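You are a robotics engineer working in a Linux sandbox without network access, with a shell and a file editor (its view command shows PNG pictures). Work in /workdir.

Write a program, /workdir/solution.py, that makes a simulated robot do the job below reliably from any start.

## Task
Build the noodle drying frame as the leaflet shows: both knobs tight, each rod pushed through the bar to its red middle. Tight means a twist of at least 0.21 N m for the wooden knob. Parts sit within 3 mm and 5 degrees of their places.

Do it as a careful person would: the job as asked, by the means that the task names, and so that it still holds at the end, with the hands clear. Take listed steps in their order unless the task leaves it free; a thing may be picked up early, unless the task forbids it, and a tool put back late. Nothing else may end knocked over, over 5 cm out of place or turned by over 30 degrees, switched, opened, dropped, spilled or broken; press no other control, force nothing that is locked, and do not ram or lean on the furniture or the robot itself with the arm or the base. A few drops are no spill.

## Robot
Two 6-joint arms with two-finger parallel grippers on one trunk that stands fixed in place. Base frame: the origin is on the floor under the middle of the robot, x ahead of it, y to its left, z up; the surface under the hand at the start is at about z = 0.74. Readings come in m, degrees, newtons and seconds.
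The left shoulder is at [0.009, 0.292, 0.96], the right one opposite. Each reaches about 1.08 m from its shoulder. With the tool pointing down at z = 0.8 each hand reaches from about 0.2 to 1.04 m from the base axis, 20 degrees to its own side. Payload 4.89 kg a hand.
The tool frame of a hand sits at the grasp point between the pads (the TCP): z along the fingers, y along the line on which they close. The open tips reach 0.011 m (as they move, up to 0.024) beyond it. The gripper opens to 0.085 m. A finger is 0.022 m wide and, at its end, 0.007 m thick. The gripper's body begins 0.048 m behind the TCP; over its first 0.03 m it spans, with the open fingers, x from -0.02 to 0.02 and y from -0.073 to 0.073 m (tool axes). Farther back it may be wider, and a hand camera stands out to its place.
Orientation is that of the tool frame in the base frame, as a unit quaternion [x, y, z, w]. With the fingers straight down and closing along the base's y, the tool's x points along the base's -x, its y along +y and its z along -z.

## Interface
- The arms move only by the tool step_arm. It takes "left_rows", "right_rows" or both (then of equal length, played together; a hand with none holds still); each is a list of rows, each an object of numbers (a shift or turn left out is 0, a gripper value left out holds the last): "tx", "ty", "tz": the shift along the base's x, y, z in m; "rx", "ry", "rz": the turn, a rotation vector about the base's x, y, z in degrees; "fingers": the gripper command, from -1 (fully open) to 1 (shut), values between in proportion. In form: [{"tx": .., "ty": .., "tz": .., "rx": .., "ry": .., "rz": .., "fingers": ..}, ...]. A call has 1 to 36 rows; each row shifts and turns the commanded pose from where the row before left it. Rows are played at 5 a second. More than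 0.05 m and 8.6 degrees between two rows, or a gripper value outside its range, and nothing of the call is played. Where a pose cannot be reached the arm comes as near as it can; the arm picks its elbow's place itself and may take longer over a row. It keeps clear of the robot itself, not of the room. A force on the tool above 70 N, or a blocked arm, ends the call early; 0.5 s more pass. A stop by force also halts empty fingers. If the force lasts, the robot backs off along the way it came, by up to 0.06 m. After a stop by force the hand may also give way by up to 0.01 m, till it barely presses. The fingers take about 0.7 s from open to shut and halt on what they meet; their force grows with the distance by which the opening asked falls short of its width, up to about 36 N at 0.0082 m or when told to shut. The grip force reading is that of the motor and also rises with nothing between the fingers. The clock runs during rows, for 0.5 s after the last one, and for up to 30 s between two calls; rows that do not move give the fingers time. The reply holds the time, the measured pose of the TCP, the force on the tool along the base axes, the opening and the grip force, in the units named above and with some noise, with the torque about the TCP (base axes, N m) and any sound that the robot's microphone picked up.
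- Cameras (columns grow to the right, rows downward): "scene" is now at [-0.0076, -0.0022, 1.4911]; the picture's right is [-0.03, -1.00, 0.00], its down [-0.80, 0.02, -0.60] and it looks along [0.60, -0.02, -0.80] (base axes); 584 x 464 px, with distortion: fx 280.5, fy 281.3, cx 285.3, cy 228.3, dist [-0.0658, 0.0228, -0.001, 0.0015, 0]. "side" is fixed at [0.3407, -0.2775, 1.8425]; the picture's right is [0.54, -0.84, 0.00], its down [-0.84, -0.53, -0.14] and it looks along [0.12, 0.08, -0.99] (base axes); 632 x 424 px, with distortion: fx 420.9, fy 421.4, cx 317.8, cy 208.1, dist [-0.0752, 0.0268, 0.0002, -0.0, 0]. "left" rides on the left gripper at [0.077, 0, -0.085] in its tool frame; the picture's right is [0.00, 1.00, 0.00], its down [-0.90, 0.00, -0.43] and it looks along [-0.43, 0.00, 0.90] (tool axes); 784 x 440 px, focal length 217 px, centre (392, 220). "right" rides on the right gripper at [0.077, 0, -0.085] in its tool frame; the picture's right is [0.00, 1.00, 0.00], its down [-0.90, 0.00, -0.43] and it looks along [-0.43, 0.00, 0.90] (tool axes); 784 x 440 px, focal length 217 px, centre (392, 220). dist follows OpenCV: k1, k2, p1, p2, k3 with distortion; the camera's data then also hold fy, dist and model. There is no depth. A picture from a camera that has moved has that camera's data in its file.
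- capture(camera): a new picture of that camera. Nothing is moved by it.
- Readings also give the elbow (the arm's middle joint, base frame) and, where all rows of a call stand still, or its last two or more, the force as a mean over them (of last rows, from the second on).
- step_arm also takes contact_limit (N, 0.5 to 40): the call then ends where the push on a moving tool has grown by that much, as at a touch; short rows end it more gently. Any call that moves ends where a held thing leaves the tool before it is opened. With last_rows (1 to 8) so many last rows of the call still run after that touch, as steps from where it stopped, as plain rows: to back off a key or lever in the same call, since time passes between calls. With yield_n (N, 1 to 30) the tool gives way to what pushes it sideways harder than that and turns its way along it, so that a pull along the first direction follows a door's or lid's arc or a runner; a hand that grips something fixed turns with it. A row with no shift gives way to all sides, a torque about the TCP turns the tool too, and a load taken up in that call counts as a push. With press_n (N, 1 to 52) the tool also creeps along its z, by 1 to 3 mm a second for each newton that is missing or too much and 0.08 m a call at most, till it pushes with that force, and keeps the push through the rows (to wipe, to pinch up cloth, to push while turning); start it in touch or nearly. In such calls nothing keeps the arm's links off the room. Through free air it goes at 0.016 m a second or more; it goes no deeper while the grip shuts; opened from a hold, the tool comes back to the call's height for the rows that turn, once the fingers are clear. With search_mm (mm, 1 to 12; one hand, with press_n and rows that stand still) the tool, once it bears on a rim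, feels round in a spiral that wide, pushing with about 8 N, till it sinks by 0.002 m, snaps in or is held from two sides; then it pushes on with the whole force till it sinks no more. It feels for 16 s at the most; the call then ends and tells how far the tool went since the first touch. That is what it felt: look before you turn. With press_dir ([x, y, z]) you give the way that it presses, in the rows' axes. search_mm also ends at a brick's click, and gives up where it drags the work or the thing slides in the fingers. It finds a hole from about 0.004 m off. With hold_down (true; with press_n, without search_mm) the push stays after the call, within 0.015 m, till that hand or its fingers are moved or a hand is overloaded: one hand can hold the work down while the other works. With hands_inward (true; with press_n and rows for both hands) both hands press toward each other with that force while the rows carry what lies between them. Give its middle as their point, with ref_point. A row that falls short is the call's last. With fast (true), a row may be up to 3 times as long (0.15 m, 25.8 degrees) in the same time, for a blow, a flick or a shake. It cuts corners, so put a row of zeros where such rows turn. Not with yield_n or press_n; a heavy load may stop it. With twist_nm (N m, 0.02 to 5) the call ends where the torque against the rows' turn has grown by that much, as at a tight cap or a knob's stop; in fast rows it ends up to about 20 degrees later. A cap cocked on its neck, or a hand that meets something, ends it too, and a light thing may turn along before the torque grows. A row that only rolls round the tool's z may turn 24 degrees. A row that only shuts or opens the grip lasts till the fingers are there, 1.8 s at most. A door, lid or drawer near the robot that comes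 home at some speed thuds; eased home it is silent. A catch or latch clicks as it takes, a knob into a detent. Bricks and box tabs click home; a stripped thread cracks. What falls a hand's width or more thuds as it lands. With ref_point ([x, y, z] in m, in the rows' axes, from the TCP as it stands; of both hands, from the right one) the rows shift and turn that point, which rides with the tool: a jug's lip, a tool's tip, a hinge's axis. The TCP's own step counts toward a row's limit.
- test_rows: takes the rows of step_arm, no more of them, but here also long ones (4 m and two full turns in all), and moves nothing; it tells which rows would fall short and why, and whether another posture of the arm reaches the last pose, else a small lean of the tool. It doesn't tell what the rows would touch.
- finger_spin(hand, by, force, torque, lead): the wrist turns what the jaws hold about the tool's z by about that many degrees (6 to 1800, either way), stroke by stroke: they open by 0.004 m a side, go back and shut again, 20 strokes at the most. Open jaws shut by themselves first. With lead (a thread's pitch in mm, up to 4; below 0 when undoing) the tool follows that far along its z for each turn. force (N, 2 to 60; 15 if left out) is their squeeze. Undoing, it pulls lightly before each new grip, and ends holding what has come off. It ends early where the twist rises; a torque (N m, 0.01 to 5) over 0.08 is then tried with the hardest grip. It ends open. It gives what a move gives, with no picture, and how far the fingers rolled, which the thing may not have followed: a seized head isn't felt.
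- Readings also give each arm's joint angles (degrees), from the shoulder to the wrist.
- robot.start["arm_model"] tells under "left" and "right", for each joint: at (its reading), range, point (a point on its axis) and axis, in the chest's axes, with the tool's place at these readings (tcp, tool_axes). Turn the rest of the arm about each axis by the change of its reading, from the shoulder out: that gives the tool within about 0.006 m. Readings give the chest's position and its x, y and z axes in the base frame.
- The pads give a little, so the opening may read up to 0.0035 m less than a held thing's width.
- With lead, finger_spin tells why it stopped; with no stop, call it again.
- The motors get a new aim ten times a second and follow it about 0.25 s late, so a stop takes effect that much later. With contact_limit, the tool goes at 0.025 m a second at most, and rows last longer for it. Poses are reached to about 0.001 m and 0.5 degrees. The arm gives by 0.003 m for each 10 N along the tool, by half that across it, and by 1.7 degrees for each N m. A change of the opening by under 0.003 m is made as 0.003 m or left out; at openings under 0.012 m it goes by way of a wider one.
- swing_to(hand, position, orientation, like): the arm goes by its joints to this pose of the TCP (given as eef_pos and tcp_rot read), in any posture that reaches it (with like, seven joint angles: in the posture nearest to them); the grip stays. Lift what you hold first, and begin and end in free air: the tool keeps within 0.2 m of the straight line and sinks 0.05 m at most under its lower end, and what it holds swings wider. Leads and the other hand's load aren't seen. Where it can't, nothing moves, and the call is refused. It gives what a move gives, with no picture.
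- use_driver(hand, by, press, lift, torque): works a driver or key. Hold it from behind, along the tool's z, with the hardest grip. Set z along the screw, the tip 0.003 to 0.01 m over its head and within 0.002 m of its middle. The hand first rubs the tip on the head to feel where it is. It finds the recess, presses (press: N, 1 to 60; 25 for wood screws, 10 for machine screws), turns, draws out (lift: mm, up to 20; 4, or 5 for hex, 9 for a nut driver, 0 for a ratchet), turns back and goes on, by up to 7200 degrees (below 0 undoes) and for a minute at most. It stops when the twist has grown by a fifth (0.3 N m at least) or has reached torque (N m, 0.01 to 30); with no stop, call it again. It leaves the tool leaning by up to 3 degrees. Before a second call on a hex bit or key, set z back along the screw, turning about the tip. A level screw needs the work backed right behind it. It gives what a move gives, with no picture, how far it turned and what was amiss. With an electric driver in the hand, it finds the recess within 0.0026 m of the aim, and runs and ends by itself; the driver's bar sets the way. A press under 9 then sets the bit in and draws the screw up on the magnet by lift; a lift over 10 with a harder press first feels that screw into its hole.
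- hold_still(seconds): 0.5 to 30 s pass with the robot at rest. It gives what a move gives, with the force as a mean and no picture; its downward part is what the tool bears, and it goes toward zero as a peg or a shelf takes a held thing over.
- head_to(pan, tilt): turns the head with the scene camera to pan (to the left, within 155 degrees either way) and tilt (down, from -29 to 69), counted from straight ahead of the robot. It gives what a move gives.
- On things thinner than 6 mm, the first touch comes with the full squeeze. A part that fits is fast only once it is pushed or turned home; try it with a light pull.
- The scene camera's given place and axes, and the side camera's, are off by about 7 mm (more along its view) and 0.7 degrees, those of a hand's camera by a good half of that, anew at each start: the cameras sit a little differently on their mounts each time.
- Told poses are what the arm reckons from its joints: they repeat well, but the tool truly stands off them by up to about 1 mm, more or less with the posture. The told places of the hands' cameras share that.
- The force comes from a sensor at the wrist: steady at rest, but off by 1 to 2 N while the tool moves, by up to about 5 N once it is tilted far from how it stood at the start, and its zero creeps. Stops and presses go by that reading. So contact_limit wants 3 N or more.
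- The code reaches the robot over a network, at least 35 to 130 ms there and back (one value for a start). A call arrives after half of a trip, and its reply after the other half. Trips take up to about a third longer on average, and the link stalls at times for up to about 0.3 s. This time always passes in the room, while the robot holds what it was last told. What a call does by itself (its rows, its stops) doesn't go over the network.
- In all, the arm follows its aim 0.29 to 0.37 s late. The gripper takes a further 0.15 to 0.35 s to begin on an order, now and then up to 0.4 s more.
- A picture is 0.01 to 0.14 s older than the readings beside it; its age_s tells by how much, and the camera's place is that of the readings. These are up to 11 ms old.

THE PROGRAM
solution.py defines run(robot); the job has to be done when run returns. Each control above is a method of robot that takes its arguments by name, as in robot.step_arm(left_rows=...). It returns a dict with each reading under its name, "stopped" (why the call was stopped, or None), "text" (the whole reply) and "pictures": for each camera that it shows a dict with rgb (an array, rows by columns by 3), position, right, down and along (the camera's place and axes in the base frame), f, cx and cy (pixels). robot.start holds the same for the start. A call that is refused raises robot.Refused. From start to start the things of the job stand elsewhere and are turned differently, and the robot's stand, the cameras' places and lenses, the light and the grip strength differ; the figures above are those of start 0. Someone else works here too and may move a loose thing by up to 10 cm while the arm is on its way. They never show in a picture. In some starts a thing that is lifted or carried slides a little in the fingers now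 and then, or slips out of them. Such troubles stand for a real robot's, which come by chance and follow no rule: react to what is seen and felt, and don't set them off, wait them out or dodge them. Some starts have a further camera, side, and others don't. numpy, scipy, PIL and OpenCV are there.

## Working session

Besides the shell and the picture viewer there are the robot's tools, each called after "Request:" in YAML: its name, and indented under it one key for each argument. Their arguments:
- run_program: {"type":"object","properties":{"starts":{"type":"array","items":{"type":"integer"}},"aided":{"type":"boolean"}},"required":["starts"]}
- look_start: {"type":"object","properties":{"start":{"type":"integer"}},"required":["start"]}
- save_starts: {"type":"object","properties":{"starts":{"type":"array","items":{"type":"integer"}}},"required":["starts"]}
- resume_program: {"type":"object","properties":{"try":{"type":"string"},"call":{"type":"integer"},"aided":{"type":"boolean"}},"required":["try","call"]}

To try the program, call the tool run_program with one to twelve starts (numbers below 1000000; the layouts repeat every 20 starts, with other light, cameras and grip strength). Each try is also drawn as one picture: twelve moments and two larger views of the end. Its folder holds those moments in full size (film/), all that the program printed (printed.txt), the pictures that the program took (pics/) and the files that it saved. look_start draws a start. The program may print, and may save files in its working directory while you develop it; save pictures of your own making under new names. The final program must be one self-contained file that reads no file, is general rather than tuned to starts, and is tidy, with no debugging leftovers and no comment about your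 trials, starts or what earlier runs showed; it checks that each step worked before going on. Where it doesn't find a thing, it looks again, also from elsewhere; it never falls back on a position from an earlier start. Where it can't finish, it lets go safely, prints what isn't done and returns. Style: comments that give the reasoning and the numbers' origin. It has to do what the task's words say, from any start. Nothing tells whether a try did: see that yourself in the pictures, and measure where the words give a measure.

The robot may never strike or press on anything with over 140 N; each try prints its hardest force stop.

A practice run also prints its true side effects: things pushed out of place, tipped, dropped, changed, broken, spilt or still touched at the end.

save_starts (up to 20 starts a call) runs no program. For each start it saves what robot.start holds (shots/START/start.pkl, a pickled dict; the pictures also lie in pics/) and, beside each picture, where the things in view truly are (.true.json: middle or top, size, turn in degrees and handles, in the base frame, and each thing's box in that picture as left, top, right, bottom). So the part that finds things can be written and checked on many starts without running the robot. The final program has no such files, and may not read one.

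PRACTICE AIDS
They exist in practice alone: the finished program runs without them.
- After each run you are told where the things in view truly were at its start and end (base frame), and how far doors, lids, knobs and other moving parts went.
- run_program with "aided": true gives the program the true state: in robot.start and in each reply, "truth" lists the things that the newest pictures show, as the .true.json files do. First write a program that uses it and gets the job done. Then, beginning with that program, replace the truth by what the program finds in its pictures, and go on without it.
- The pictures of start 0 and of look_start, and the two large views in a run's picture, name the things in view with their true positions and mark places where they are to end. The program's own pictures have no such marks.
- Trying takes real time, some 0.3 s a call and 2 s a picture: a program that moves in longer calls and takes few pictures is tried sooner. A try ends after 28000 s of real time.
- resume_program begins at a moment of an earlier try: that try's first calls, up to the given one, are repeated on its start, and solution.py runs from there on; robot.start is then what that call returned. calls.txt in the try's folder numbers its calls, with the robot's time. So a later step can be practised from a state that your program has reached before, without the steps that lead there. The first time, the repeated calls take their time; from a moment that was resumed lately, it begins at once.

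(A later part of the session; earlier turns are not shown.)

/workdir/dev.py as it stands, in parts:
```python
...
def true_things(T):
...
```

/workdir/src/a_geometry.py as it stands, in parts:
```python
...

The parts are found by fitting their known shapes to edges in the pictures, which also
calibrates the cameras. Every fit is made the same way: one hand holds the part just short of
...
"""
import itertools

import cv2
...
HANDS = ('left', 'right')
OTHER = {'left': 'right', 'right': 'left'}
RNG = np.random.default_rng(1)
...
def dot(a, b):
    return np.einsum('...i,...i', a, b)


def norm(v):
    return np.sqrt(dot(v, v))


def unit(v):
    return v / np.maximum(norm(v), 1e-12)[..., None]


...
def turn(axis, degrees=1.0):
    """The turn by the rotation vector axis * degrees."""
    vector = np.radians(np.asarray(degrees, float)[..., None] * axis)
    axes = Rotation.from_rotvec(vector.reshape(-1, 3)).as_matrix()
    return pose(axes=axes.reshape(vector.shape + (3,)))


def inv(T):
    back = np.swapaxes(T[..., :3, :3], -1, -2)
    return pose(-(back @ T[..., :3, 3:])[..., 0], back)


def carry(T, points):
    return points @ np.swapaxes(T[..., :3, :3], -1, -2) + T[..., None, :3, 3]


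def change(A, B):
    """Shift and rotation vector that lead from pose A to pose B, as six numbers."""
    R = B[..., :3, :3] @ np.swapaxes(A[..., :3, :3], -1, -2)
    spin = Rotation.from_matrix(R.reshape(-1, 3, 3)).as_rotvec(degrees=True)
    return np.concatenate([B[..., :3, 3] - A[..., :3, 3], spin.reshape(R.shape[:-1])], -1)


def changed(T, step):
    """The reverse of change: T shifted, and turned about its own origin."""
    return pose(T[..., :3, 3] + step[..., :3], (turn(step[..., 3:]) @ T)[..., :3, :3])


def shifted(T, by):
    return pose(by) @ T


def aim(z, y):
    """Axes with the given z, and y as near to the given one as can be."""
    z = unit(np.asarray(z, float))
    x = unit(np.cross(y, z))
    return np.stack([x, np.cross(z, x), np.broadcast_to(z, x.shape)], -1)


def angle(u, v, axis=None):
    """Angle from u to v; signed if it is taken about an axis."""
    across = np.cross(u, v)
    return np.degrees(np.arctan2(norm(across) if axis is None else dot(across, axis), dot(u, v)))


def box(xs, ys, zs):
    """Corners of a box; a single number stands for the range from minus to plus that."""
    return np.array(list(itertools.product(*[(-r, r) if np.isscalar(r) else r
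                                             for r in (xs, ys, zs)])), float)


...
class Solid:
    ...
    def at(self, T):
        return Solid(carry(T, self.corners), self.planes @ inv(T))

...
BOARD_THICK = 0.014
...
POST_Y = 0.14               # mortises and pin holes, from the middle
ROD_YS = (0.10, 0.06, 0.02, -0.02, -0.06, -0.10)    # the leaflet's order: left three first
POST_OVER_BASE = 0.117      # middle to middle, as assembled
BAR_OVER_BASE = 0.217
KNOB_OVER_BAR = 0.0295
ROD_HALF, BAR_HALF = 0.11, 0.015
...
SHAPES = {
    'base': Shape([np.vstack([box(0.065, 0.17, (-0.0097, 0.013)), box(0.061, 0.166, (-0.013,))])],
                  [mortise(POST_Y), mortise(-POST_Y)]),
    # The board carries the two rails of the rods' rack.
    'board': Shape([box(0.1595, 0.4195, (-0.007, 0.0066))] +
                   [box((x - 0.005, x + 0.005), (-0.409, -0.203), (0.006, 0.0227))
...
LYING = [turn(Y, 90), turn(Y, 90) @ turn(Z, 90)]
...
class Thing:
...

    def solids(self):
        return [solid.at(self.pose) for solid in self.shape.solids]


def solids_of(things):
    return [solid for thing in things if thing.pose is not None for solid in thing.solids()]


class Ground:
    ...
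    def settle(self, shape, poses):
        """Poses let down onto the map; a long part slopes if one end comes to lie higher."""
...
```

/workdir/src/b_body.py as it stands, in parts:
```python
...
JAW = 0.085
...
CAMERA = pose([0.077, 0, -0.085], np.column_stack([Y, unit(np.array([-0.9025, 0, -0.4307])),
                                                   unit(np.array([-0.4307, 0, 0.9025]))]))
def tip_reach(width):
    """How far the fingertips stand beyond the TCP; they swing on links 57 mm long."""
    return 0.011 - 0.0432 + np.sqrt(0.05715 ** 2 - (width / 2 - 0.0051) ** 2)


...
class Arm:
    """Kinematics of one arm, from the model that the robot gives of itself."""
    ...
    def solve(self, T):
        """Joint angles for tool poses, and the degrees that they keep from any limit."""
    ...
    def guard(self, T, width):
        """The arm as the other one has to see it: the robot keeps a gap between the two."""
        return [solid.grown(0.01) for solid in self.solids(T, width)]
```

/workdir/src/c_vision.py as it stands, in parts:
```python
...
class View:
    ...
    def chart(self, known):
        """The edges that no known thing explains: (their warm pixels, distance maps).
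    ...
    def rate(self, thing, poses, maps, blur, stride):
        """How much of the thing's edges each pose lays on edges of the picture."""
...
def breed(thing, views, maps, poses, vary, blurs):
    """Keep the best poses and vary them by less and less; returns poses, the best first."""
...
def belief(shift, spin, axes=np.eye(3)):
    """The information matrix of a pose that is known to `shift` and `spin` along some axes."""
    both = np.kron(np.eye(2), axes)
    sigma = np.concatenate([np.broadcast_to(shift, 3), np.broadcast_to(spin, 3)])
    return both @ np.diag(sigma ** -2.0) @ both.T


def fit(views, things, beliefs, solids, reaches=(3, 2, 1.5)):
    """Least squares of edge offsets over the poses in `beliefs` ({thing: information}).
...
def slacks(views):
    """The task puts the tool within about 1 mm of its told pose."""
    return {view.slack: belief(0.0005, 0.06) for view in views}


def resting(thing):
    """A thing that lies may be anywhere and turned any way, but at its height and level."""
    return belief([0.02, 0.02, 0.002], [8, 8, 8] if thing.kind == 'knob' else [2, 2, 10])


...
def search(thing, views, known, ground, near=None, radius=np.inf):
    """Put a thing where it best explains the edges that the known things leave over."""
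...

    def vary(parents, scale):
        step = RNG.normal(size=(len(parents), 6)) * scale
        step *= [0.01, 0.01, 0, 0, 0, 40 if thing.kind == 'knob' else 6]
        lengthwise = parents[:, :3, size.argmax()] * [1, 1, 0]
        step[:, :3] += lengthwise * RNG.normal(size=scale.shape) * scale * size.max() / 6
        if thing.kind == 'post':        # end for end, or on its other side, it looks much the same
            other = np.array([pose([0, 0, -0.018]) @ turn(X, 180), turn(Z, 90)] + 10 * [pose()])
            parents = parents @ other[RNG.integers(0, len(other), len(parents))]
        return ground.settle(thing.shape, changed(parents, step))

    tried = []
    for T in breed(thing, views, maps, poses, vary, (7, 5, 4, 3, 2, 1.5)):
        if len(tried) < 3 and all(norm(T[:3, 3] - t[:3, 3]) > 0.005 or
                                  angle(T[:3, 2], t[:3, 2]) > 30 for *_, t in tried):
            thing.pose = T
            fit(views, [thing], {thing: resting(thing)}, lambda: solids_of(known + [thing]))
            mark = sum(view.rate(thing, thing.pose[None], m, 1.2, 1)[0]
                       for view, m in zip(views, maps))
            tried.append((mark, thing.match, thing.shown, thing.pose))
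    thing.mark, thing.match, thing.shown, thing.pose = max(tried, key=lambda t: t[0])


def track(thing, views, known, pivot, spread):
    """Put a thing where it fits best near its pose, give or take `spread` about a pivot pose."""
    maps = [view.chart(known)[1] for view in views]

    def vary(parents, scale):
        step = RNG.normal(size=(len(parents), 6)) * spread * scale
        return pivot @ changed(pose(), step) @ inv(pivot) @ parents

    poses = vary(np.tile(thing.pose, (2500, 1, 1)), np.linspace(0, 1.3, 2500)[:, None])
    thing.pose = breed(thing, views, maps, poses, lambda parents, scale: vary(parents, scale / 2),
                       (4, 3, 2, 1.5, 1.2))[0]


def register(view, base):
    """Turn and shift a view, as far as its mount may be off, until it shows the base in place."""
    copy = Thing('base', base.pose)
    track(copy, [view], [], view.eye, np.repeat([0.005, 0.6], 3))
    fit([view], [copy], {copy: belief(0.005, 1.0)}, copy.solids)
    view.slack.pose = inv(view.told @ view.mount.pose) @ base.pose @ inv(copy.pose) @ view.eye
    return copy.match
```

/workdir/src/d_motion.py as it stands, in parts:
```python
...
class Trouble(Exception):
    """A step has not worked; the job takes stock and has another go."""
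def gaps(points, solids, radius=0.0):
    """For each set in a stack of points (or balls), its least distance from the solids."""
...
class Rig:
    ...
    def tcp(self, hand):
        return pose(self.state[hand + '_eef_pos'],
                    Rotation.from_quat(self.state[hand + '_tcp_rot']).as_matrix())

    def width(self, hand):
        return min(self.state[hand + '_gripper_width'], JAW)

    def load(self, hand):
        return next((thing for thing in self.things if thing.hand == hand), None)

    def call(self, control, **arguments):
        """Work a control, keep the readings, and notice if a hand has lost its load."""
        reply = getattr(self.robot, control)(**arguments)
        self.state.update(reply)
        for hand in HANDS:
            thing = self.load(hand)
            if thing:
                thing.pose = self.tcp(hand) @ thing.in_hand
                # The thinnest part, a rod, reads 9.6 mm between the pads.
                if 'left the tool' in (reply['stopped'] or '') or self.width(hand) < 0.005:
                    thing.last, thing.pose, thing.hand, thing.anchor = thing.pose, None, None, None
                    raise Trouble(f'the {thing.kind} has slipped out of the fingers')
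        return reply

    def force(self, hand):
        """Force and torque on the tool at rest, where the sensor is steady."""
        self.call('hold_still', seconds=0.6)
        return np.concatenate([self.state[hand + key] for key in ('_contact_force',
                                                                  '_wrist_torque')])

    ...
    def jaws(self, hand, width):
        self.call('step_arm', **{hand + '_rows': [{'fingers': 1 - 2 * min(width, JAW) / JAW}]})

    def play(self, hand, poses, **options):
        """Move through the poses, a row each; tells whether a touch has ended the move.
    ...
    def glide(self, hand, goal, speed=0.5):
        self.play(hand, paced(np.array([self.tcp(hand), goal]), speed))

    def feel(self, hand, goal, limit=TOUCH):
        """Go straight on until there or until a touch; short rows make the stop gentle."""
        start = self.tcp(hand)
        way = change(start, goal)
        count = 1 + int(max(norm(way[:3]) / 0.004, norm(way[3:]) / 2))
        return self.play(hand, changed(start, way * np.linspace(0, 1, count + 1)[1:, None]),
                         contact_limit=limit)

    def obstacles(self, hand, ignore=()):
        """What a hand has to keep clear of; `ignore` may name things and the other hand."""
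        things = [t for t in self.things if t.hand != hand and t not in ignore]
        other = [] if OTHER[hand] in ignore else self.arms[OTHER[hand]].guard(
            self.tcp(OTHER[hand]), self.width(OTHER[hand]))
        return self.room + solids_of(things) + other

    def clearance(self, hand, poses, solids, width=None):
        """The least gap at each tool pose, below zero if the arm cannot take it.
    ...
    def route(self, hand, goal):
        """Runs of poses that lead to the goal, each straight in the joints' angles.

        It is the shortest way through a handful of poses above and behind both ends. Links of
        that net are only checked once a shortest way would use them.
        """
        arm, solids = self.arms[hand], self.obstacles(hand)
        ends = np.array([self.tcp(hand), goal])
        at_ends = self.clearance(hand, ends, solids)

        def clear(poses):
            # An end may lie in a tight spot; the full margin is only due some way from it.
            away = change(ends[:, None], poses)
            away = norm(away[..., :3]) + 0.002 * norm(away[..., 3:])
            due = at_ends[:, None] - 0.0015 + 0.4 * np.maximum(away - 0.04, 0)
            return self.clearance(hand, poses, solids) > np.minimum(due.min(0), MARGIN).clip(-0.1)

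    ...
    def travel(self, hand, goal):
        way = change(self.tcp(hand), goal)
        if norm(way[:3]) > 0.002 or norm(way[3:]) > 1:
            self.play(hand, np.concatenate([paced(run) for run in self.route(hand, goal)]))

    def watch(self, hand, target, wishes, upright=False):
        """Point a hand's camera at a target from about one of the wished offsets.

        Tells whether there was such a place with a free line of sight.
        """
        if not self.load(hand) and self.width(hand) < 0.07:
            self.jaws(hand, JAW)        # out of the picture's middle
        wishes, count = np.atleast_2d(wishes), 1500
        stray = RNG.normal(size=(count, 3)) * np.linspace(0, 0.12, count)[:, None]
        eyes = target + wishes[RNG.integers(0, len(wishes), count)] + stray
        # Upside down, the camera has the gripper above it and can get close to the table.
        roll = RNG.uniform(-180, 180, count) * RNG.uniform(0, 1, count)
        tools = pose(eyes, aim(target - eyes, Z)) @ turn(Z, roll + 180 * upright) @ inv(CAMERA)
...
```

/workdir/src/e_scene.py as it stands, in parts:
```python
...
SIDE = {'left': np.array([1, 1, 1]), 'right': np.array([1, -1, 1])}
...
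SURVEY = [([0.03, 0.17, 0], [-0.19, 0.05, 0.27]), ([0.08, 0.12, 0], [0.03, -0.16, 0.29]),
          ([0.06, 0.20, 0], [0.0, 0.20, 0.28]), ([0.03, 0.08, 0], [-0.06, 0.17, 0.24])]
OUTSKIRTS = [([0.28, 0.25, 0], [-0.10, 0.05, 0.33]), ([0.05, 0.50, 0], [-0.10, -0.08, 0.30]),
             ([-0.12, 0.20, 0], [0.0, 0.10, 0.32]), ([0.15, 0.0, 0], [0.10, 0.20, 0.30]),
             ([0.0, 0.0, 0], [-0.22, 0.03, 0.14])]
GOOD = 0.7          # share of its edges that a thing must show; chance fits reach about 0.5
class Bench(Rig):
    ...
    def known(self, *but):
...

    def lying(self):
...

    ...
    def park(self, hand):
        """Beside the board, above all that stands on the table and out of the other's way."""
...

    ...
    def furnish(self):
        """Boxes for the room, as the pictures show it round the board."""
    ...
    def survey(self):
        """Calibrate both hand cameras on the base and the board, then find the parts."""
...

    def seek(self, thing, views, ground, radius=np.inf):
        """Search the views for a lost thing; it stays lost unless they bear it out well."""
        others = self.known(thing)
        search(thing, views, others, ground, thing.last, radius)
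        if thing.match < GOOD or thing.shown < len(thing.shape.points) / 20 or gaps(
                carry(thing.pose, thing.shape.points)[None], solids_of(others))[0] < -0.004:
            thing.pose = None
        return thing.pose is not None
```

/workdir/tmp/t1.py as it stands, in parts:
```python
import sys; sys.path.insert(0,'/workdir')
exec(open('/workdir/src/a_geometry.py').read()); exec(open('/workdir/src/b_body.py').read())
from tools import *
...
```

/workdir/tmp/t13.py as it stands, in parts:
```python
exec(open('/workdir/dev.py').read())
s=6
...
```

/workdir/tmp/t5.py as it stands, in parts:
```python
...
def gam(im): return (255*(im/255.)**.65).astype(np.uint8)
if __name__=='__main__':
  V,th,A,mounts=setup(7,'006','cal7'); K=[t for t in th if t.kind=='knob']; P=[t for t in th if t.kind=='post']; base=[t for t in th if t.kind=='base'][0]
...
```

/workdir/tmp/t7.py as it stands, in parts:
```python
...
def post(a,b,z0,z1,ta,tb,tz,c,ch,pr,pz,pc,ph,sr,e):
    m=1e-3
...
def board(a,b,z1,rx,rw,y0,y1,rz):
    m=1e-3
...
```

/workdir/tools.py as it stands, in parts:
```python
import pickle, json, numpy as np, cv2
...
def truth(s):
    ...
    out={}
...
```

View /workdir/tmp/a.png

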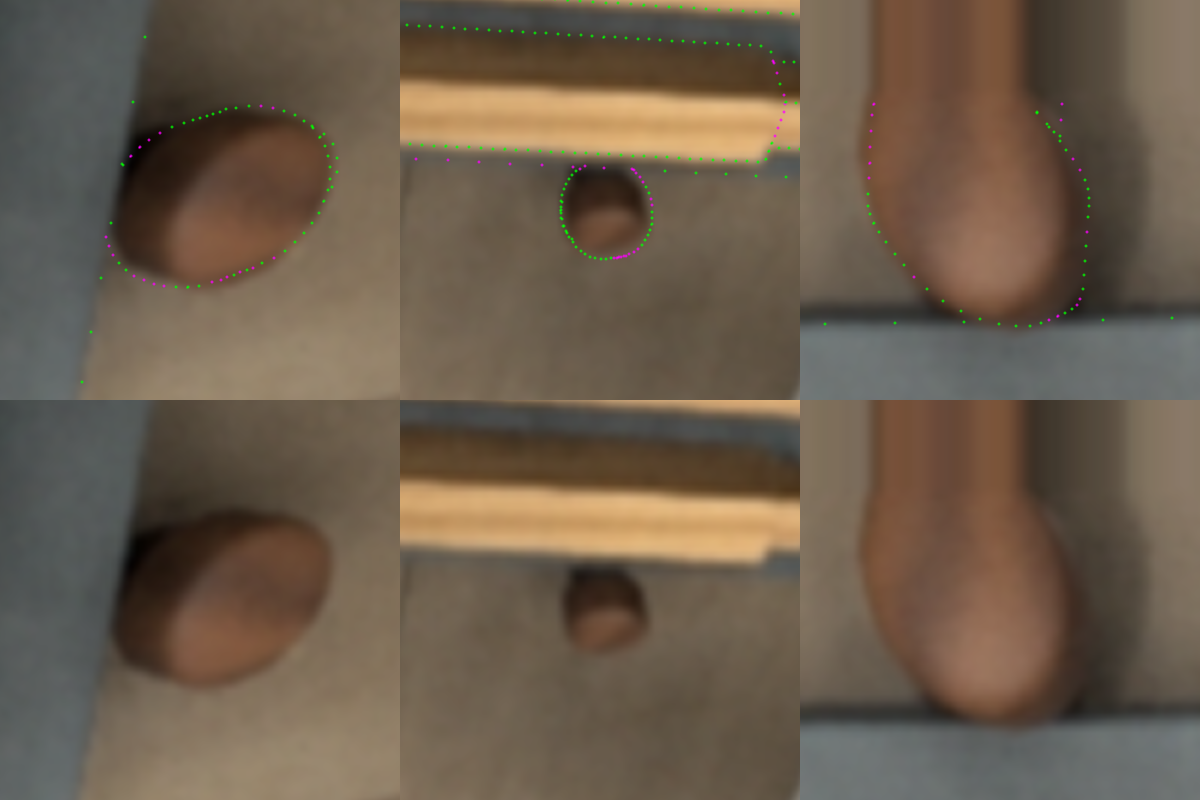

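```bash
cd /workdir && python3 - <<'E'
p='src/c_vision.py'; s=open(p).read()
old=s[s.index("    def vary(parents, scale):\n        step = RNG.normal(size=(len(parents), 6)) * scale"):s.index("def register(view, base):")]
new='''    def vary(parents, scale):
        step = RNG.normal(size=(len(parents), 6)) * scale
        if thing.kind == 'knob':        # it may lean on anything, and looks much the same any way
            return changed(parents, step * [0.006, 0.006, 0.005, 70, 70, 70])
        step *= [0.01, 0.01, 0, 0, 0, 6]
        lengthwise = parents[:, :3, size.argmax()] * [1, 1, 0]
        step[:, :3] += lengthwise * RNG.normal(size=scale.shape) * scale * size.max() / 6
        if thing.kind == 'post':        # it may have been taken end for end, or on the wrong side
            other = np.array([pose([0, 0, -0.018]) @ turn(X, 180), turn(Z, 90)] + 10 * [pose()])
            parents = parents @ other[RNG.integers(0, len(other), len(parents))]
        return ground.settle(thing.shape, changed(parents, step))

    tried = []
    for T in breed(thing, views, maps, poses, vary, (7, 5, 4, 3, 2, 1.5)):
        if len(tried) < (6 if thing.kind == 'knob' else 3) and all(
                norm(T[:3, 3] - t[:3, 3]) > 0.005 or angle(T[:3, 2], t[:3, 2]) > 30
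                for *_, t in tried):
            thing.pose = T
            fit(views, [thing], {thing: resting(thing)}, lambda: solids_of(known + [thing]))
            mark = sum(view.rate(thing, thing.pose[None], m, 1.2, 1)[0]
                       for view, m in zip(views, maps))
            tried.append((mark, thing.match, thing.shown, thing.pose))
    thing.mark, thing.match, thing.shown, thing.pose = max(tried, key=lambda t: t[0])


def track(thing, views, known, pivot, spread):
    """Put a thing where it fits best near its pose, give or take `spread` about a pivot pose."""
    maps = [view.chart(known)[1] for view in views]

    def vary(parents, scale):
        step = RNG.normal(size=(len(parents), 6)) * spread * scale
        return pivot @ changed(pose(), step) @ inv(pivot) @ parents

    poses = vary(np.tile(thing.pose, (2000, 1, 1)), np.linspace(0, 1.6, 2000)[:, None])
    thing.pose = breed(thing, views, maps, poses, lambda parents, scale: vary(parents, scale / 2),
                       (4, 3, 2, 1.5, 1.2))[0]


'''
s=s.replace(old,new)
open(p,'w').write(s)

p='src/e_scene.py'; s=open(p).read()
s=s[:s.index("    def seek(self, thing, views")]+'''    def seek(self, thing, views, ground, radius=np.inf):
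        """Search the views for a thing; it counts as lost unless they bear it out well."""
        others = self.known(thing)
        thing.anchor = None
        search(thing, views, others, ground, thing.last, radius)
        if thing.match < GOOD or thing.shown < len(thing.shape.points) / 20 or gaps(
                carry(thing.pose, thing.shape.points)[None], solids_of(others))[0] < -0.004:
            thing.pose = None
        return thing.pose is not None

    def examine(self, part, close):
        """Look from one side after another at the place where a part was, until it shows.

        From close by, the way that a knob lies is plain. From farther off, the pictures also
        cover where a part may have been moved or have rolled to.
        """
        part.last = part.last if part.pose is None else part.pose
        target = np.append(part.last[:2, 3], self.table_z + 0.03)
        hand = 'left' if target[1] > self.spot(0)[1] - 0.03 else 'right'
        self.park(OTHER[hand])
        offset, views = np.array([-0.105, 0, 0.09] if close else [-0.13, 0, 0.24]), []
        for heading in (10, -80, 100, 170):
            if self.watch(hand, target, carry(turn(Z, heading * SIDE[hand][1]), offset[None])):
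                views.append(self.picture(hand))
                if len(views) > 1 and self.seek(part, views[-2:], self.ground(part),
                                                0.06 if close else 0.4):
                    return True
        part.pose = None
        return False

    def hunt(self, part):
        """Look all over the table for a part."""
        part.last = None
        for hand in HANDS:
            self.park(OTHER[hand])
            views = []
            for target, offset in SURVEY[:3] + OUTSKIRTS:
                if self.watch(hand, self.spot(target * SIDE[hand]), offset * SIDE[hand]):
                    views.append(self.picture(hand))
                    if len(views) > 1 and self.seek(part, views[-2:], self.ground()):
                        return True
        return False

    def doubt(self, thing):
        """A frame, and how far along and about its axes a thing may be from its anchor."""
        frame = pose(thing.pose[:3, 3])
        if thing.hand:          # flat between the pads, where it can slide and swivel
            frame, spread = self.tcp(thing.hand), [0.005, 0.0004, 0.005, 0.4, 6, 0.4]
            thing.anchor = frame @ thing.gripped
        elif thing.site:        # any distance along its way in, and with the frame's play
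            spread = {'rod': [0.008, 0.001, 0.001, 1, 1, 1], 'knob': [0.001, 0.001, 0.003, 1, 1, 1]
                      }.get(thing.kind, [0.002, 0.001, 0.001, 0.7, 0.7, 1.5])
            thing.anchor = thing.site.nearest(thing.pose)
        elif thing is self.base:
            spread = [0.001, 0.001, 0.0002, 0.02, 0.02, 0.2]
        else:
            spread = [0.004, 0.004, 0.001, 1, 1, 3]
        return frame, np.array(spread)

    def look(self, hands, *focus):
        """Take pictures and bring the poses up to date; what is no longer there is lost.

        The things in focus are searched for round their poses. The others must lie within a
        few pixels, and they tie the pictures to the table.
        """
        views = [self.picture(hand) for hand in hands]
        things, beliefs = self.known(self.leaflet), slacks(views)
        for thing in things:
            if thing in focus or thing.site or thing is self.base:
                frame, spread = self.doubt(thing)
                beliefs[thing] = belief(spread[:3], spread[3:], frame[:3, :3])
                if thing in focus:
                    track(thing, views, self.known(thing), frame, spread)
        fit(views, things, beliefs, lambda: solids_of(self.known()))
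        gone = [t for t in things if t.shown > len(t.shape.points) / 12 and t.match < 0.35]
        for part in self.parts:
            if part.hand:
                part.in_hand = inv(self.tcp(part.hand)) @ part.pose
            elif part in gone:
                part.lose()
        return gone
'''
open(p,'w').write(s)

p='src/a_geometry.py'; s=open(p).read()
s=s.replace('''    def solids(self):
        return [solid.at(self.pose)''','''    def lose(self):
        self.last = self.pose
        self.pose = self.anchor = self.site = self.hand = None

    def solids(self):
        return [solid.at(self.pose)''')
open(p,'w').write(s)
p='src/d_motion.py'; s=open(p).read()
s=s.replace("thing.last, thing.pose, thing.hand, thing.anchor = thing.pose, None, None, None","thing.lose()")
s=s.replace("def watch(self, hand, target, wishes, upright=False):","def watch(self, hand, target, wishes, upright=False, also=()):")
s=s.replace("""        Tells whether there was such a place with a free line of sight.
""","""        Tells whether there was such a place, with a free line of sight and clear of the solids
        in `also` too.
""")
s=s.replace("""        arm, solids = self.arms[hand], self.obstacles(hand)
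        q, spare = arm.solve(tools)
""","""        arm, solids = self.arms[hand], self.obstacles(hand) + list(also)
        q, spare = arm.solve(tools)
""")
open(p,'w').write(s)
E
cat > src/f_plan.py <<'E'

# ----------------------------------------------------------------- places, and how to get there

ROUND = ('knob', 'rod')
# The turns that leave a part looking the same, but for a round part's spin.
FLIPS = {'post': [pose(), turn(Z, 180)], 'bar': [pose()] + [turn(axis, 180) for axis in (X, Y, Z)],
         'knob': [pose()], 'rod': [pose(), turn(Y, 180)]}
# Where along its length a part may be gripped.
GRIP_AT = {'post': (0, 0.03, -0.03, 0.06), 'bar': (0, 0.02, -0.02, 0.05, -0.05), 'knob': (0.005, 0),
           'rod': (0.05, -0.05, 0.09, -0.09, 0.06, -0.06, 0)}
THREAD = 0.006      # a knob rests this high on its stud, and has 1 mm a turn to go
SET_BACK = 0.025    # a part first stops this far short of its way in, as it may have slid
HOVER = 0.055       # the fingers first stop this far over a part
RELEASE = 0.012     # the jaws open by this much to let go
TIGHT_GAP = 0.002   # least gap for the fingers when they go in to grip or to place


def levelled(T):
    """A round part's pose, spun so that its y is level."""
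    return pose(T[:3, 3], aim(T[:3, 2], np.cross(Z, T[:3, 2]) + 1e-6 * Y))


def grasps(part):
    """Tool poses in a part's frame that close flat on it, with their widths and costs."""
    spin, tilt, along, depth = np.array(list(itertools.product(
        range(0, 360, 15 if part.kind in ROUND else 90), range(0, 360, 10),
        GRIP_AT[part.kind], (0.008, 0.005, 0.002)))).T
    axes = turn(Z, spin) @ turn(Y, tilt)
    up = (part.pose @ axes)[:, 2]
    # From above, within about 60 degrees, and with the jaws nearly level.
    keep = (up[:, 2] < -0.45) & (np.abs(up[:, 1]) < 0.55)
    axes, along, depth, up = axes[keep], along[keep], depth[keep], up[keep]
    widths = np.ptp(axes[:, :3, 1] @ part.shape.corners.T, axis=1)
    holds = pose(along[:, None] * Z) @ axes @ pose((depth - tip_reach(widths))[:, None] * Z)
    return holds, widths, (0.008 - depth) / 0.004 + 8 * np.abs(up[:, 1]) + 1 + up[:, 2]


class Site:
    """A place in the frame, and the straight way into it."""
    # The way begins about 7 mm clear of the frame.
    LENGTH = {'post': 0.025, 'bar': 0.041, 'knob': 0.014, 'rod': ROD_HALF + BAR_HALF + 0.008}
    # The fingers' lean from straight down, away from the robot. Leaning, the hand's camera
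    # looks along the part at its hole. A rod is held behind the place where it meets the bar.
    LEAN = {'post': 50, 'bar': 0, 'knob': 0, 'rod': 30}
    GRIP = {'post': 0 * X, 'bar': 0 * X, 'knob': 0.005 * Z, 'rod': -0.05 * X}

    def __init__(self, kind, y, bench, *supports):
        self.kind, self.y, self.bench, self.supports = kind, y, bench, supports
        self.length = self.LENGTH[kind]
        self.hands = ('right',) if kind == 'rod' else HANDS     # the left steadies the frame
        self.checked, self.tries = False, 0

    def __str__(self):
        return self.kind + (f' at {self.y * 1000:+.0f} mm' if self.y else '')

    @property
    def part(self):
        return next((part for part in self.bench.parts if part.site is self), None)

    @property
    def done(self):
        return self.checked and self.part is not None

    def stands(self):
        """The pose of what stands here; if nothing does, of what should."""
        return self.pose() if self.part is None else self.nearest_flip(self.part.pose)

    def pose(self):
        """Where the part belongs, going by the parts that carry it."""
        base = self.bench.base.pose
        if self.kind == 'post':
            return base @ pose([0, self.y, POST_OVER_BASE])
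        if self.kind == 'rod':
            return self.supports[0].stands() @ pose(-self.y * Z) @ turn(Y, 90)
        pins = [(site.stands() @ pose((BAR_OVER_BASE - POST_OVER_BASE) * Z))[:3, 3]
                for site in self.supports]
        if self.kind == 'knob':
            return pose(pins[0] + KNOB_OVER_BAR * base[:3, 2], base[:3, :3])
        right, left = pins
        level = unit(np.cross(left - right, base[:3, 2]))
        return pose((left + right) / 2, aim(np.cross(level, base[:3, 2]), base[:3, 2]))

    def way(self):
        return self.pose()[:3, 2] if self.kind == 'rod' else -self.bench.base.pose[:3, 2]

    def flip_for(self, T):
        """The flip that brings the place's pose nearest to a part's pose T."""
        flips = np.array(FLIPS[self.kind])
        likeness = dot((self.pose() @ flips)[:, :3, :3].swapaxes(1, 2), T[:3, :3].T)
        return flips[(likeness[:, 2] if self.kind in ROUND else likeness.sum(1)).argmax()]

    def nearest_flip(self, T):
        return T @ inv(self.flip_for(T))

    def nearest(self, T, back=0.0):
        """Of the poses that are as good as the place's own, the nearest to T, set back."""
        S = shifted(self.pose() @ self.flip_for(T), -back * self.way())
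        return pose(S[:3, 3], aim(S[:3, 2], T[:3, 1])) if self.kind in ROUND else S

    def misfit(self, T):
        """How far a part at T has still to go, how far it is aside, and by how much turned."""
        S, way = self.nearest(T), self.way()
        short = (S[:3, 3] - T[:3, 3]) @ way
        reach = SHAPES[self.kind].corners[:, 2].max() * np.array([Z, -Z])
        aside = carry(S, reach) - carry(T, reach) - short * way
        return short, norm(aside).max(), norm(change(T, S)[3:])

    def targets(self, part):
        poses = self.pose() @ np.array(FLIPS[self.kind])
        if self.kind in ROUND:
            spins = turn(Z, np.arange(0, 360, 30 if self.kind == 'knob' else 15))
            poses = (np.array([levelled(T) for T in poses])[:, None] @ spins).reshape(-1, 4, 4)
        if part.site is self or (part.hand and self.misfit(part.pose)[1] < 0.01):
            poses = self.nearest(part.pose)[None]
        return poses, np.zeros(len(poses))

    def cost(self, tools, q):
        """How ill each tool pose suits the work at this place."""
        lean = angle(tools[..., :3, 2], turn(Y, -self.LEAN[self.kind])[:3, :3] @ -Z)
        pads = tools[..., :3, 3] + 0.015 * tools[..., :3, 2]
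        cost = lean / 10 + norm(pads - self.pose()[:3, 3] - self.GRIP[self.kind]) / 0.015
        if self.kind == 'knob':     # the wrist has to turn about its axis, and is wound back
            return np.where(lean < 20, cost + np.abs(q[..., 5] + 140) / 60, np.inf)
        return cost + 3 * (tools[..., 2, 0] > 0.1)      # the camera is better on the lower side


class Spot:
    """Any free place on the board, to put a part down and take it anew."""
    kind, length, hands = 'spot', 0.012, HANDS

    def __init__(self, bench):
        self.bench = bench

    def way(self):
        return -Z

    def targets(self, part):
        bench, ground = self.bench, self.bench.ground(part)
        # A knob on its head gets upright by way of its side: a hand cannot turn it in one go.
        rests, costs = ([pose(), turn(Y, 70)], [0, 20]) if part.kind == 'knob' else \
            (LYING[0] @ turn(Z, [0, 90, 180, 270]), [0] * 4)
        x, y, yaw, rest = np.array(list(itertools.product(
            np.arange(-0.12, 0.13, 0.04), np.arange(-0.36, 0.37, 0.04), range(0, 360, 90),
            range(len(rests))))).T
        rest = rest.astype(int)
        poses = bench.board.pose @ pose(np.column_stack([x, y, 0 * x])) @ turn(Z, yaw) \
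            @ np.array(rests)[rest]
        poses = shifted(poses, (bench.table_z + BOARD_THICK
                                - carry(poses, part.shape.corners)[..., 2].min(1))[:, None] * Z)
        points = carry(poses, part.shape.points[::1 + len(part.shape.points) // 40])
        around = points[:, :, None] + box(0.02, 0.02, (0,))
        free = np.abs(ground.height(around) - bench.table_z - BOARD_THICK).max((1, 2)) < 0.003
        costs = np.array(costs)[rest] + norm(poses[:, :2, 3] - part.pose[:2, 3]) / 0.15
        # A few of each kind are enough, the near ones first.
        best = [k for kind in set(zip(rest, yaw)) for k in sorted(
            np.flatnonzero(free & (rest == kind[0]) & (yaw == kind[1])), key=costs.item)[:12:2]]
        return poses[best], costs[best]

    def cost(self, tools, q):
        lean = angle(tools[..., :3, 2], -Z)
        return np.where(lean < 70, lean / 30, np.inf)


Plan = namedtuple('Plan', 'hand hold width opening target')


def choose(rig, part, site):
    """The best clear way to grip a part, unless a hand has it, and to bring it to a place."""
    if part.hand:
        hands, holds, widths, hold_costs = ([part.hand], inv(part.in_hand)[None],
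                                            [rig.width(part.hand)], 0)
    else:
        if part.kind in ROUND:
            part.pose = levelled(part.pose)
        hands, (holds, widths, hold_costs) = site.hands, grasps(part)
    targets, target_costs = site.targets(part)
    if not len(targets) or not len(holds):
        return None
    tools, costs = targets[:, None] @ holds, []
    for hand in hands:
        arm = rig.arms[hand]
        (now, _), (first, spare0), (then, spare1) = map(arm.solve, (rig.tcp(hand),
                                                                    part.pose @ holds, tools))
        spare = np.minimum(spare0, spare1)
        cost = (target_costs[:, None] + hold_costs + site.cost(tools, then)
                + np.maximum(20 - spare, 0) / 5 + (norm(first - now) + norm(then - first)) / 200)
        costs.append(np.where(spare > 4, cost, np.inf))
    costs = np.array(costs)
    solids = {hand: rig.obstacles(hand, ignore=[part]) for hand in hands}

    def clear(hand, poses, width, also=()):
        return rig.clearance(hand, poses, solids[hand] + list(also), width).min() > TIGHT_GAP

    @functools.cache
    def opening(hand, k):
        """The widest opening with which the fingers can go down round the part."""
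        down = shifted(part.pose @ holds[k], np.array([0, 0.012, 0.03, HOVER])[:, None] * Z)
        if part.hand or clear(hand, down[:1], widths[k]):
            return next((widths[k] + more for more in (0.024, 0.013, 0.007)
                         if part.hand or clear(hand, down, widths[k] + more, part.solids())), None)
        return None

    way_in = -np.linspace(0, site.length + SET_BACK, 6)[:, None] * site.way()
    order = np.argsort(costs, axis=None)[:np.isfinite(costs).sum()]
    gripping = (option for option in zip(*np.unravel_index(order, costs.shape))
                if opening(hands[option[0]], option[2]))
    for h, t, k in itertools.islice(gripping, 300):
        hand, tool = hands[h], tools[t, k]
        if clear(hand, shifted(tool, way_in), widths[k]) and \
                clear(hand, tool @ pose([0 * Z, -0.02 * Z, -0.05 * Z]), widths[k] + RELEASE):
            return Plan(hand, holds[k], widths[k], opening(hand, k), targets[t])
    return None
E
cat > src/g_job.py <<'E'

# ---------------------------------------------------------------------------------- the job

TORQUE = 0.3        # N m; the task's 0.21, with room for the sensor's error of about 0.05
PLACED = 0.002, 3   # what counts as in place: inside the task's 3 mm and 5 degrees
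TRIES = 10          # for each place


class Job(Bench):
    """The leaflet's steps, each checked before the next."""

    def __init__(self, robot):
        super().__init__(robot)
        posts = [Site('post', y, self) for y in (-POST_Y, POST_Y)]
        self.bar = Site('bar', 0, self, *posts)
        self.sites = (posts + [self.bar] + [Site('knob', post.y, self, post) for post in posts]
                      + [Site('rod', y, self, self.bar) for y in ROD_YS])
        self.steadying = False

    def held(self):
        return self.load('left') or self.load('right')

    def build(self):
        self.survey()
        upset = False
        while True:
            site = next((site for site in self.sites if not site.done), self.sites[-1])
            site.tries += 1
            if site.tries > TRIES:
                raise Trouble(f'too many tries at the {site}')
            try:
                if upset:
                    self.take_stock(site)
                upset = False
                if not site.done:
                    self.work_on(site)
                elif self.inspect():
                    return
            except Trouble as trouble:
                print(f'{site}: {trouble}')
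                upset = True

    def work_on(self, site):
        if site.kind == 'knob' and site.part:
            return self.tighten(site)
        part = self.held() or self.fetch(site)
        if not part:
            return None
        hand = part.hand
        self.present(part, site)
        if site.kind == 'rod':
            self.push_rod(part, site)
        else:
            self.push_down(part, site)
        if site.kind == 'knob':
            self.start_thread(part, site)
            return self.tighten(site)
        self.let_go(part, site)
        self.back_off(hand)
        self.verify(HANDS, site)
        if not self.steadying:
            self.park(OTHER[hand])
        return None

    def verify(self, hands, *sites):
        self.look(hands, *[site.part for site in sites if site.part])
        for site in sites:
            if site.part:
                short, aside, turned = site.misfit(site.part.pose)
                site.checked = (site.part.match > 0.5 and abs(short) < PLACED[0]
                                and aside < 2 * PLACED[0] and turned < PLACED[1])
        if not all(site.done for site in sites):
            raise Trouble('not in place: ' + ', '.join(str(s) for s in sites if not s.done))

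    def inspect(self):
        """With both hands off the frame, look at all of it once more."""
        self.stop_steadying()
        middle = self.bar.pose()[:3, 3]
        hands = [hand for hand in HANDS
                 if self.watch(hand, middle - 0.02 * Z, [-0.1, 0.22, 0.14] * SIDE[hand])]
        self.verify(hands, *self.sites)
        return True

    def take_stock(self, site):
        """After a step has failed, get the hands free of the frame."""
        part = self.held()
        if part:
            self.withdraw(part, site)
            if part.kind != site.kind or site.tries % 2:
                self.put_down(part)
        self.stop_steadying()
        for hand in HANDS:
            if not self.load(hand):
                self.park(hand)

    # ------------------------------------------------------------------------------ picking up

    def fetch(self, site):
        """Pick up a part for a place. If it has to be turned on the board first, do only that."""
        for part in self.candidates(site):
            if part.kind == 'knob' and not self.examine(part, close=True):
                raise Trouble('the knob is not where it was')
            plan = choose(self, part, site)
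            if plan and site.kind == 'rod' and not self.steadying:
                self.steady()
                plan = choose(self, part, site)
            if plan:
                return self.pick(part, plan)
            if part.kind == 'knob':
                break
        self.stop_steadying()
        for part in self.candidates(site):
            plan = choose(self, part, Spot(self))
            if plan:
                return self.put_down(self.pick(part, plan))
        raise Trouble(f'no {site.kind} can be gripped')

    def candidates(self, site):
        """The parts that could go to a place, the nearest first; lost ones are looked for."""
        if site.part:
            return [site.part]
        for part in self.lying():
            if part.pose is None and part.last is not None:
                self.stop_steadying()
                if not self.examine(part, close=False):
                    part.last = None
        parts = [part for part in self.lying() if part.kind == site.kind]
        if all(part.pose is None for part in parts):
            self.stop_steadying()
            if not self.hunt(parts[0]):
                raise Trouble(f'no {site.kind} is to be seen')
        return sorted((part for part in parts if part.pose is not None),
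                      key=lambda part: norm(part.pose[:3, 3] - site.pose()[:3, 3]))

    def pick(self, part, plan):
        hand, was = plan.hand, part.pose
        if not self.steadying:
            self.park(OTHER[hand])
        self.travel(hand, shifted(was @ plan.hold, HOVER * Z))
        # It may have been moved meanwhile, and from here it shows best.
        if self.width(hand) < 0.06:
            self.jaws(hand, 0.06)
        self.look([hand], part)
        if part.pose is None or part.match < 0.55:
            part.lose()
            raise Trouble(f'the {part.kind} is not where it was')
        if part.kind in ROUND:
            part.pose = pose(part.pose[:3, 3], aim(part.pose[:3, 2], was[:3, 1]))
        tool = part.pose @ plan.hold
        if self.clearance(hand, tool[None], self.obstacles(hand, [part]), plan.opening)[0] < 0.0005:
            raise Trouble(f'no room for the fingers at the {part.kind}')
        self.jaws(hand, plan.opening)
        self.glide(hand, shifted(tool, 0.035 * Z))
        touched = self.feel(hand, tool)
        if norm(self.tcp(hand)[:3, 3] - tool[:3, 3]) < 0.004:
            if touched:
                self.glide(hand, shifted(self.tcp(hand), 0.002 * Z))
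            self.jaws(hand, 0)
        if abs(self.width(hand) - plan.width + 0.0005) > 0.0025:
            self.jaws(hand, plan.opening)
            self.glide(hand, shifted(tool, HOVER * Z))
            part.lose()
            raise Trouble(f'the fingers have missed the {part.kind}')
        part.in_hand = inv(self.tcp(hand)) @ part.pose
        part.gripped = inv(plan.hold)
        part.hand, site, part.site = hand, part.site, None
        if site is None:
            self.glide(hand, shifted(self.tcp(hand), HOVER * Z))
            self.look([hand], part)
        return part

    # ---------------------------------------------------------------------------- letting go

    def let_go(self, part, site=None):
        hand = part.hand
        part.hand, part.anchor, part.site = None, None, site
        if site:
            site.checked = False
        self.jaws(hand, self.width(hand) + RELEASE)

    def back_off(self, hand):
        self.glide(hand, self.tcp(hand) @ pose(-0.05 * Z), speed=0.4)

    def put_down(self, part):
        hand, spot = part.hand, Spot(self)
        plan = choose(self, part, spot)
        if not plan:
            raise Trouble(f'nowhere to put the {part.kind} down')
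        self.travel(hand, shifted(plan.target @ plan.hold, (spot.length + SET_BACK) * Z))
        self.look([hand], part)
        tool = plan.target @ inv(part.in_hand)
        self.feel(hand, shifted(tool, spot.length * Z))
        self.feel(hand, shifted(tool, -0.008 * Z), limit=3)
        self.let_go(part)
        self.back_off(hand)
        self.look([hand], part)

    # -------------------------------------------------------------------------------- fitting

    def tool_for(self, part, site, back):
        """The tool pose that puts a held part on its way in, `back` short of its place."""
        return site.nearest(part.pose, back) @ inv(part.in_hand)

    def engaged(self, part, site):
        short, aside, _ = site.misfit(part.pose)
        return short < site.length - 0.004 and aside < 0.01

    def withdraw(self, part, site):
        if part.kind == site.kind and self.engaged(part, site):
            short = site.misfit(part.pose)[0]
            self.feel(part.hand, shifted(self.tcp(part.hand), (short - site.length) * site.way()),
                      limit=12)

    def present(self, part, site):
        """Hold a part at the beginning of its way in, with the other camera looking on."""
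        hand = part.hand
        if site.kind == 'rod' and not self.steadying:
            self.steady()
        self.withdraw(part, site)
        plan = choose(self, part, site)
        if not plan:
            raise Trouble(f'the {part.kind} cannot be fitted as it is held')
        tool = plan.target @ plan.hold
        self.travel(hand, shifted(tool, -(site.length + SET_BACK) * site.way()))
        if site.kind != 'rod':
            # The pads fix the part across the jaws; what is unsure shows best along that line.
            mouth = site.pose()[:3, 3] - {'post': 0.09, 'bar': 0, 'knob': 0.008}[site.kind] * Z
            wishes = [(0.24 if site.kind == 'bar' else 0.15) * unit(side * tool[:3, 1] + 0.35 * Z
                                                                    + skew * np.cross(tool[:3, 1], Z))
                      for side in (1, -1) for skew in (0.5, -0.5)]
            later = [solid for T in (tool, tool @ pose(-0.05 * Z))
                     for solid in self.arms[hand].guard(T, plan.width + RELEASE)]
            self.watch(OTHER[hand], mouth, wishes, also=later)
        self.line_up(part, site)

    def line_up(self, part, site):
        for k in range(6):
            self.look(HANDS, part)
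            if part.match < 0.5:
                raise Trouble(f'the {part.kind} does not show clearly in the fingers')
            short, aside, _ = site.misfit(part.pose)
            # The arm itself lands within about half a millimetre.
            if aside < 0.0007 + 0.0002 * k and abs(short - site.length) < 0.003:
                return
            self.feel(part.hand, self.tool_for(part, site, site.length))
        raise Trouble(f'the {part.kind} does not line up')

    def push_down(self, part, site):
        """Lower a part until it bears, and see that it has gone all the way."""
        rest = THREAD if site.kind == 'knob' else 0
        for _ in range(3):
            self.feel(part.hand, self.tool_for(part, site, rest - 0.005), limit=6)
            self.look(HANDS, part)
            short, aside, _ = site.misfit(part.pose)
            if abs(short - rest) < 0.0015 and aside < 0.003:
                return
            self.withdraw(part, site)
            self.line_up(part, site)
        raise Trouble(f'the {part.kind} does not go home')

    # ---------------------------------------------------------------------------------- knobs

    def start_thread(self, knob, site):
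        """Give a knob its first turn in one grip, about its own axis and under a light push."""
        hand = knob.hand
        self.park(OTHER[hand])
        start, axis = self.tcp(hand), pose(knob.pose[:3, 3])
        turns = np.arange(7.5, 160 - self.arms[hand].solve(start)[0][5], 7.5)
        # 1.2 mm of the arm's give is about 4 N.
        poses = shifted(axis @ turn(-Z, turns) @ inv(axis) @ start,
                        -(0.0012 + 0.001 * turns[:, None] / 360) * Z)
        clear = self.clearance(hand, poses, self.obstacles(hand), self.width(hand)) > 0
        self.play(hand, poses[np.cumprod(clear) > 0], twist_nm=TORQUE)
        self.let_go(knob, site)
        return hand

    def tighten(self, site):
        knob = site.part
        hand = min(HANDS, key=lambda h: norm(self.tcp(h)[:3, 3] - knob.pose[:3, 3]))
        self.park(OTHER[hand])
        seat, height = site.pose()[:3, 3], max(site.misfit(knob.pose)[0], 0)

        def over_stud(height):
            # The fingertips reach just under the knob's head.
            return pose(seat + (0.014 + height) * Z, aim(-Z, self.tcp(hand)[:3, 1]))

        if norm(self.tcp(hand)[:3, 3] - over_stud(height)[:3, 3]) > 0.02:
            self.travel(hand, over_stud(height + HOVER))
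            self.jaws(hand, 0.05)
        # Six turns draw it home; the rest is for strokes that slip.
        for _ in range(7):
            self.feel(hand, over_stud(height))
            reply = self.call('finger_spin', hand=hand, by=720, force=20, torque=TORQUE, lead=1.0)
            if 'twist' in (reply['stopped'] or ''):
                break
            height = max(height - reply.get('fingers rolled', 0) / 360 * 0.001, 0)
        else:
            self.back_off(hand)
            self.look([hand], knob)
            raise Trouble('the knob does not get tight')
        knob.pose = site.nearest(knob.pose)
        self.jaws(hand, 0.06)
        self.glide(hand, shifted(self.tcp(hand), 0.035 * Z))
        self.verify([hand], site)

    # ----------------------------------------------------------------------------------- rods

    def steady(self):
        """Hold the bar's end with the left hand, whose camera then looks across the rods' holes.

        The posts only stand in their mortises, so a rod that rubs would tip the frame.
        """
        def grip(lean):
            bar = self.bar.stands()
            z = -np.cos(np.radians(lean)) * Z + np.sin(np.radians(lean)) * bar[:3, 2]
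            return pose(carry(bar, np.array([-0.158 * Z]))[0] - 0.014 * z, aim(z, -bar[:3, 0]))

        for lean in (55, 65, 45):
            way_in = grip(lean) @ pose([0 * Z, -0.02 * Z, -0.045 * Z])
            if self.clearance('left', way_in, self.obstacles('left', ['right']),
                              0.05).min() > TIGHT_GAP:
                break
        else:
            raise Trouble('the frame cannot be steadied')
        if not self.load('right'):
            self.park('right')
        self.jaws('left', 0.05)
        self.travel('left', way_in[-1])
        self.look(['left'])
        self.steadying = True
        if self.feel('left', grip(lean)):
            raise Trouble('the fingers have met the frame')
        self.jaws('left', 0.022)
        if abs(self.width('left') - 2 * BAR_HALF) > 0.003:
            raise Trouble('the fingers have missed the bar')

    def stop_steadying(self):
        if self.steadying:
            self.jaws('left', 0.05)
            self.steadying = False
            self.back_off('left')

    def push_rod(self, rod, site):
        """Push a rod through in stages, giving way to whatever presses it sideways."""
        hand, way = rod.hand, site.way()
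        free = self.force(hand)
        goal = self.tool_for(rod, site, 0)
        for _ in range(14):
            short = (goal[:3, 3] - self.tcp(hand)[:3, 3]) @ way
            if short < 0.0008:
                break
            step = min(short, 0.02 if short > site.length - 0.035 else 0.045)
            if self.feel(hand, shifted(goal, (step - short) * way), limit=4):
                self.glide(hand, shifted(self.tcp(hand), -0.002 * way))
            push = self.force(hand)[:3] - free[:3]
            push -= (push @ way) * way
            if norm(push) > 0.8:
                goal = shifted(goal, push / 5000)       # the arm gives by about 1 mm for 5 N
        else:
            raise Trouble('the rod sticks')
        for _ in range(4):
            self.look(HANDS, rod)
            short = site.misfit(rod.pose)[0]
            if abs(short) < 0.001:
                return
            self.feel(hand, shifted(self.tcp(hand), short * way))
        raise Trouble('the rod does not come to its middle')

    # ------------------------------------------------------------------------------- the end

    def leave(self):
        """Put down what is held and take both hands away, as far as that can be done."""
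        def free_hand():
            part = self.held()
            if part:
                self.withdraw(part, next(site for site in self.sites if not site.done))
                self.put_down(part)

        for step in (free_hand, self.stop_steadying, lambda: self.park('right'),
                     lambda: self.park('left')):
            try:
                if self.base.pose is not None:
                    step()
            except Trouble as trouble:
                print(f'on leaving: {trouble}')


def run(robot):
    job = Job(robot)
    try:
        job.build()
    except Trouble as trouble:
        print(f'giving up: {trouble}')
    job.leave()
    undone = [str(site) for site in job.sites if not site.done]
    print('not done: ' + ', '.join(undone) if undone else 'the frame is built')
E
python3 - <<'E'
p='/workdir/src/a_geometry.py'; s=open(p).read()
s=s.replace("import itertools\n","import functools\nimport itertools\nfrom collections import namedtuple\n")
open(p,'w').write(s)
E
cat > mock.py <<'E'
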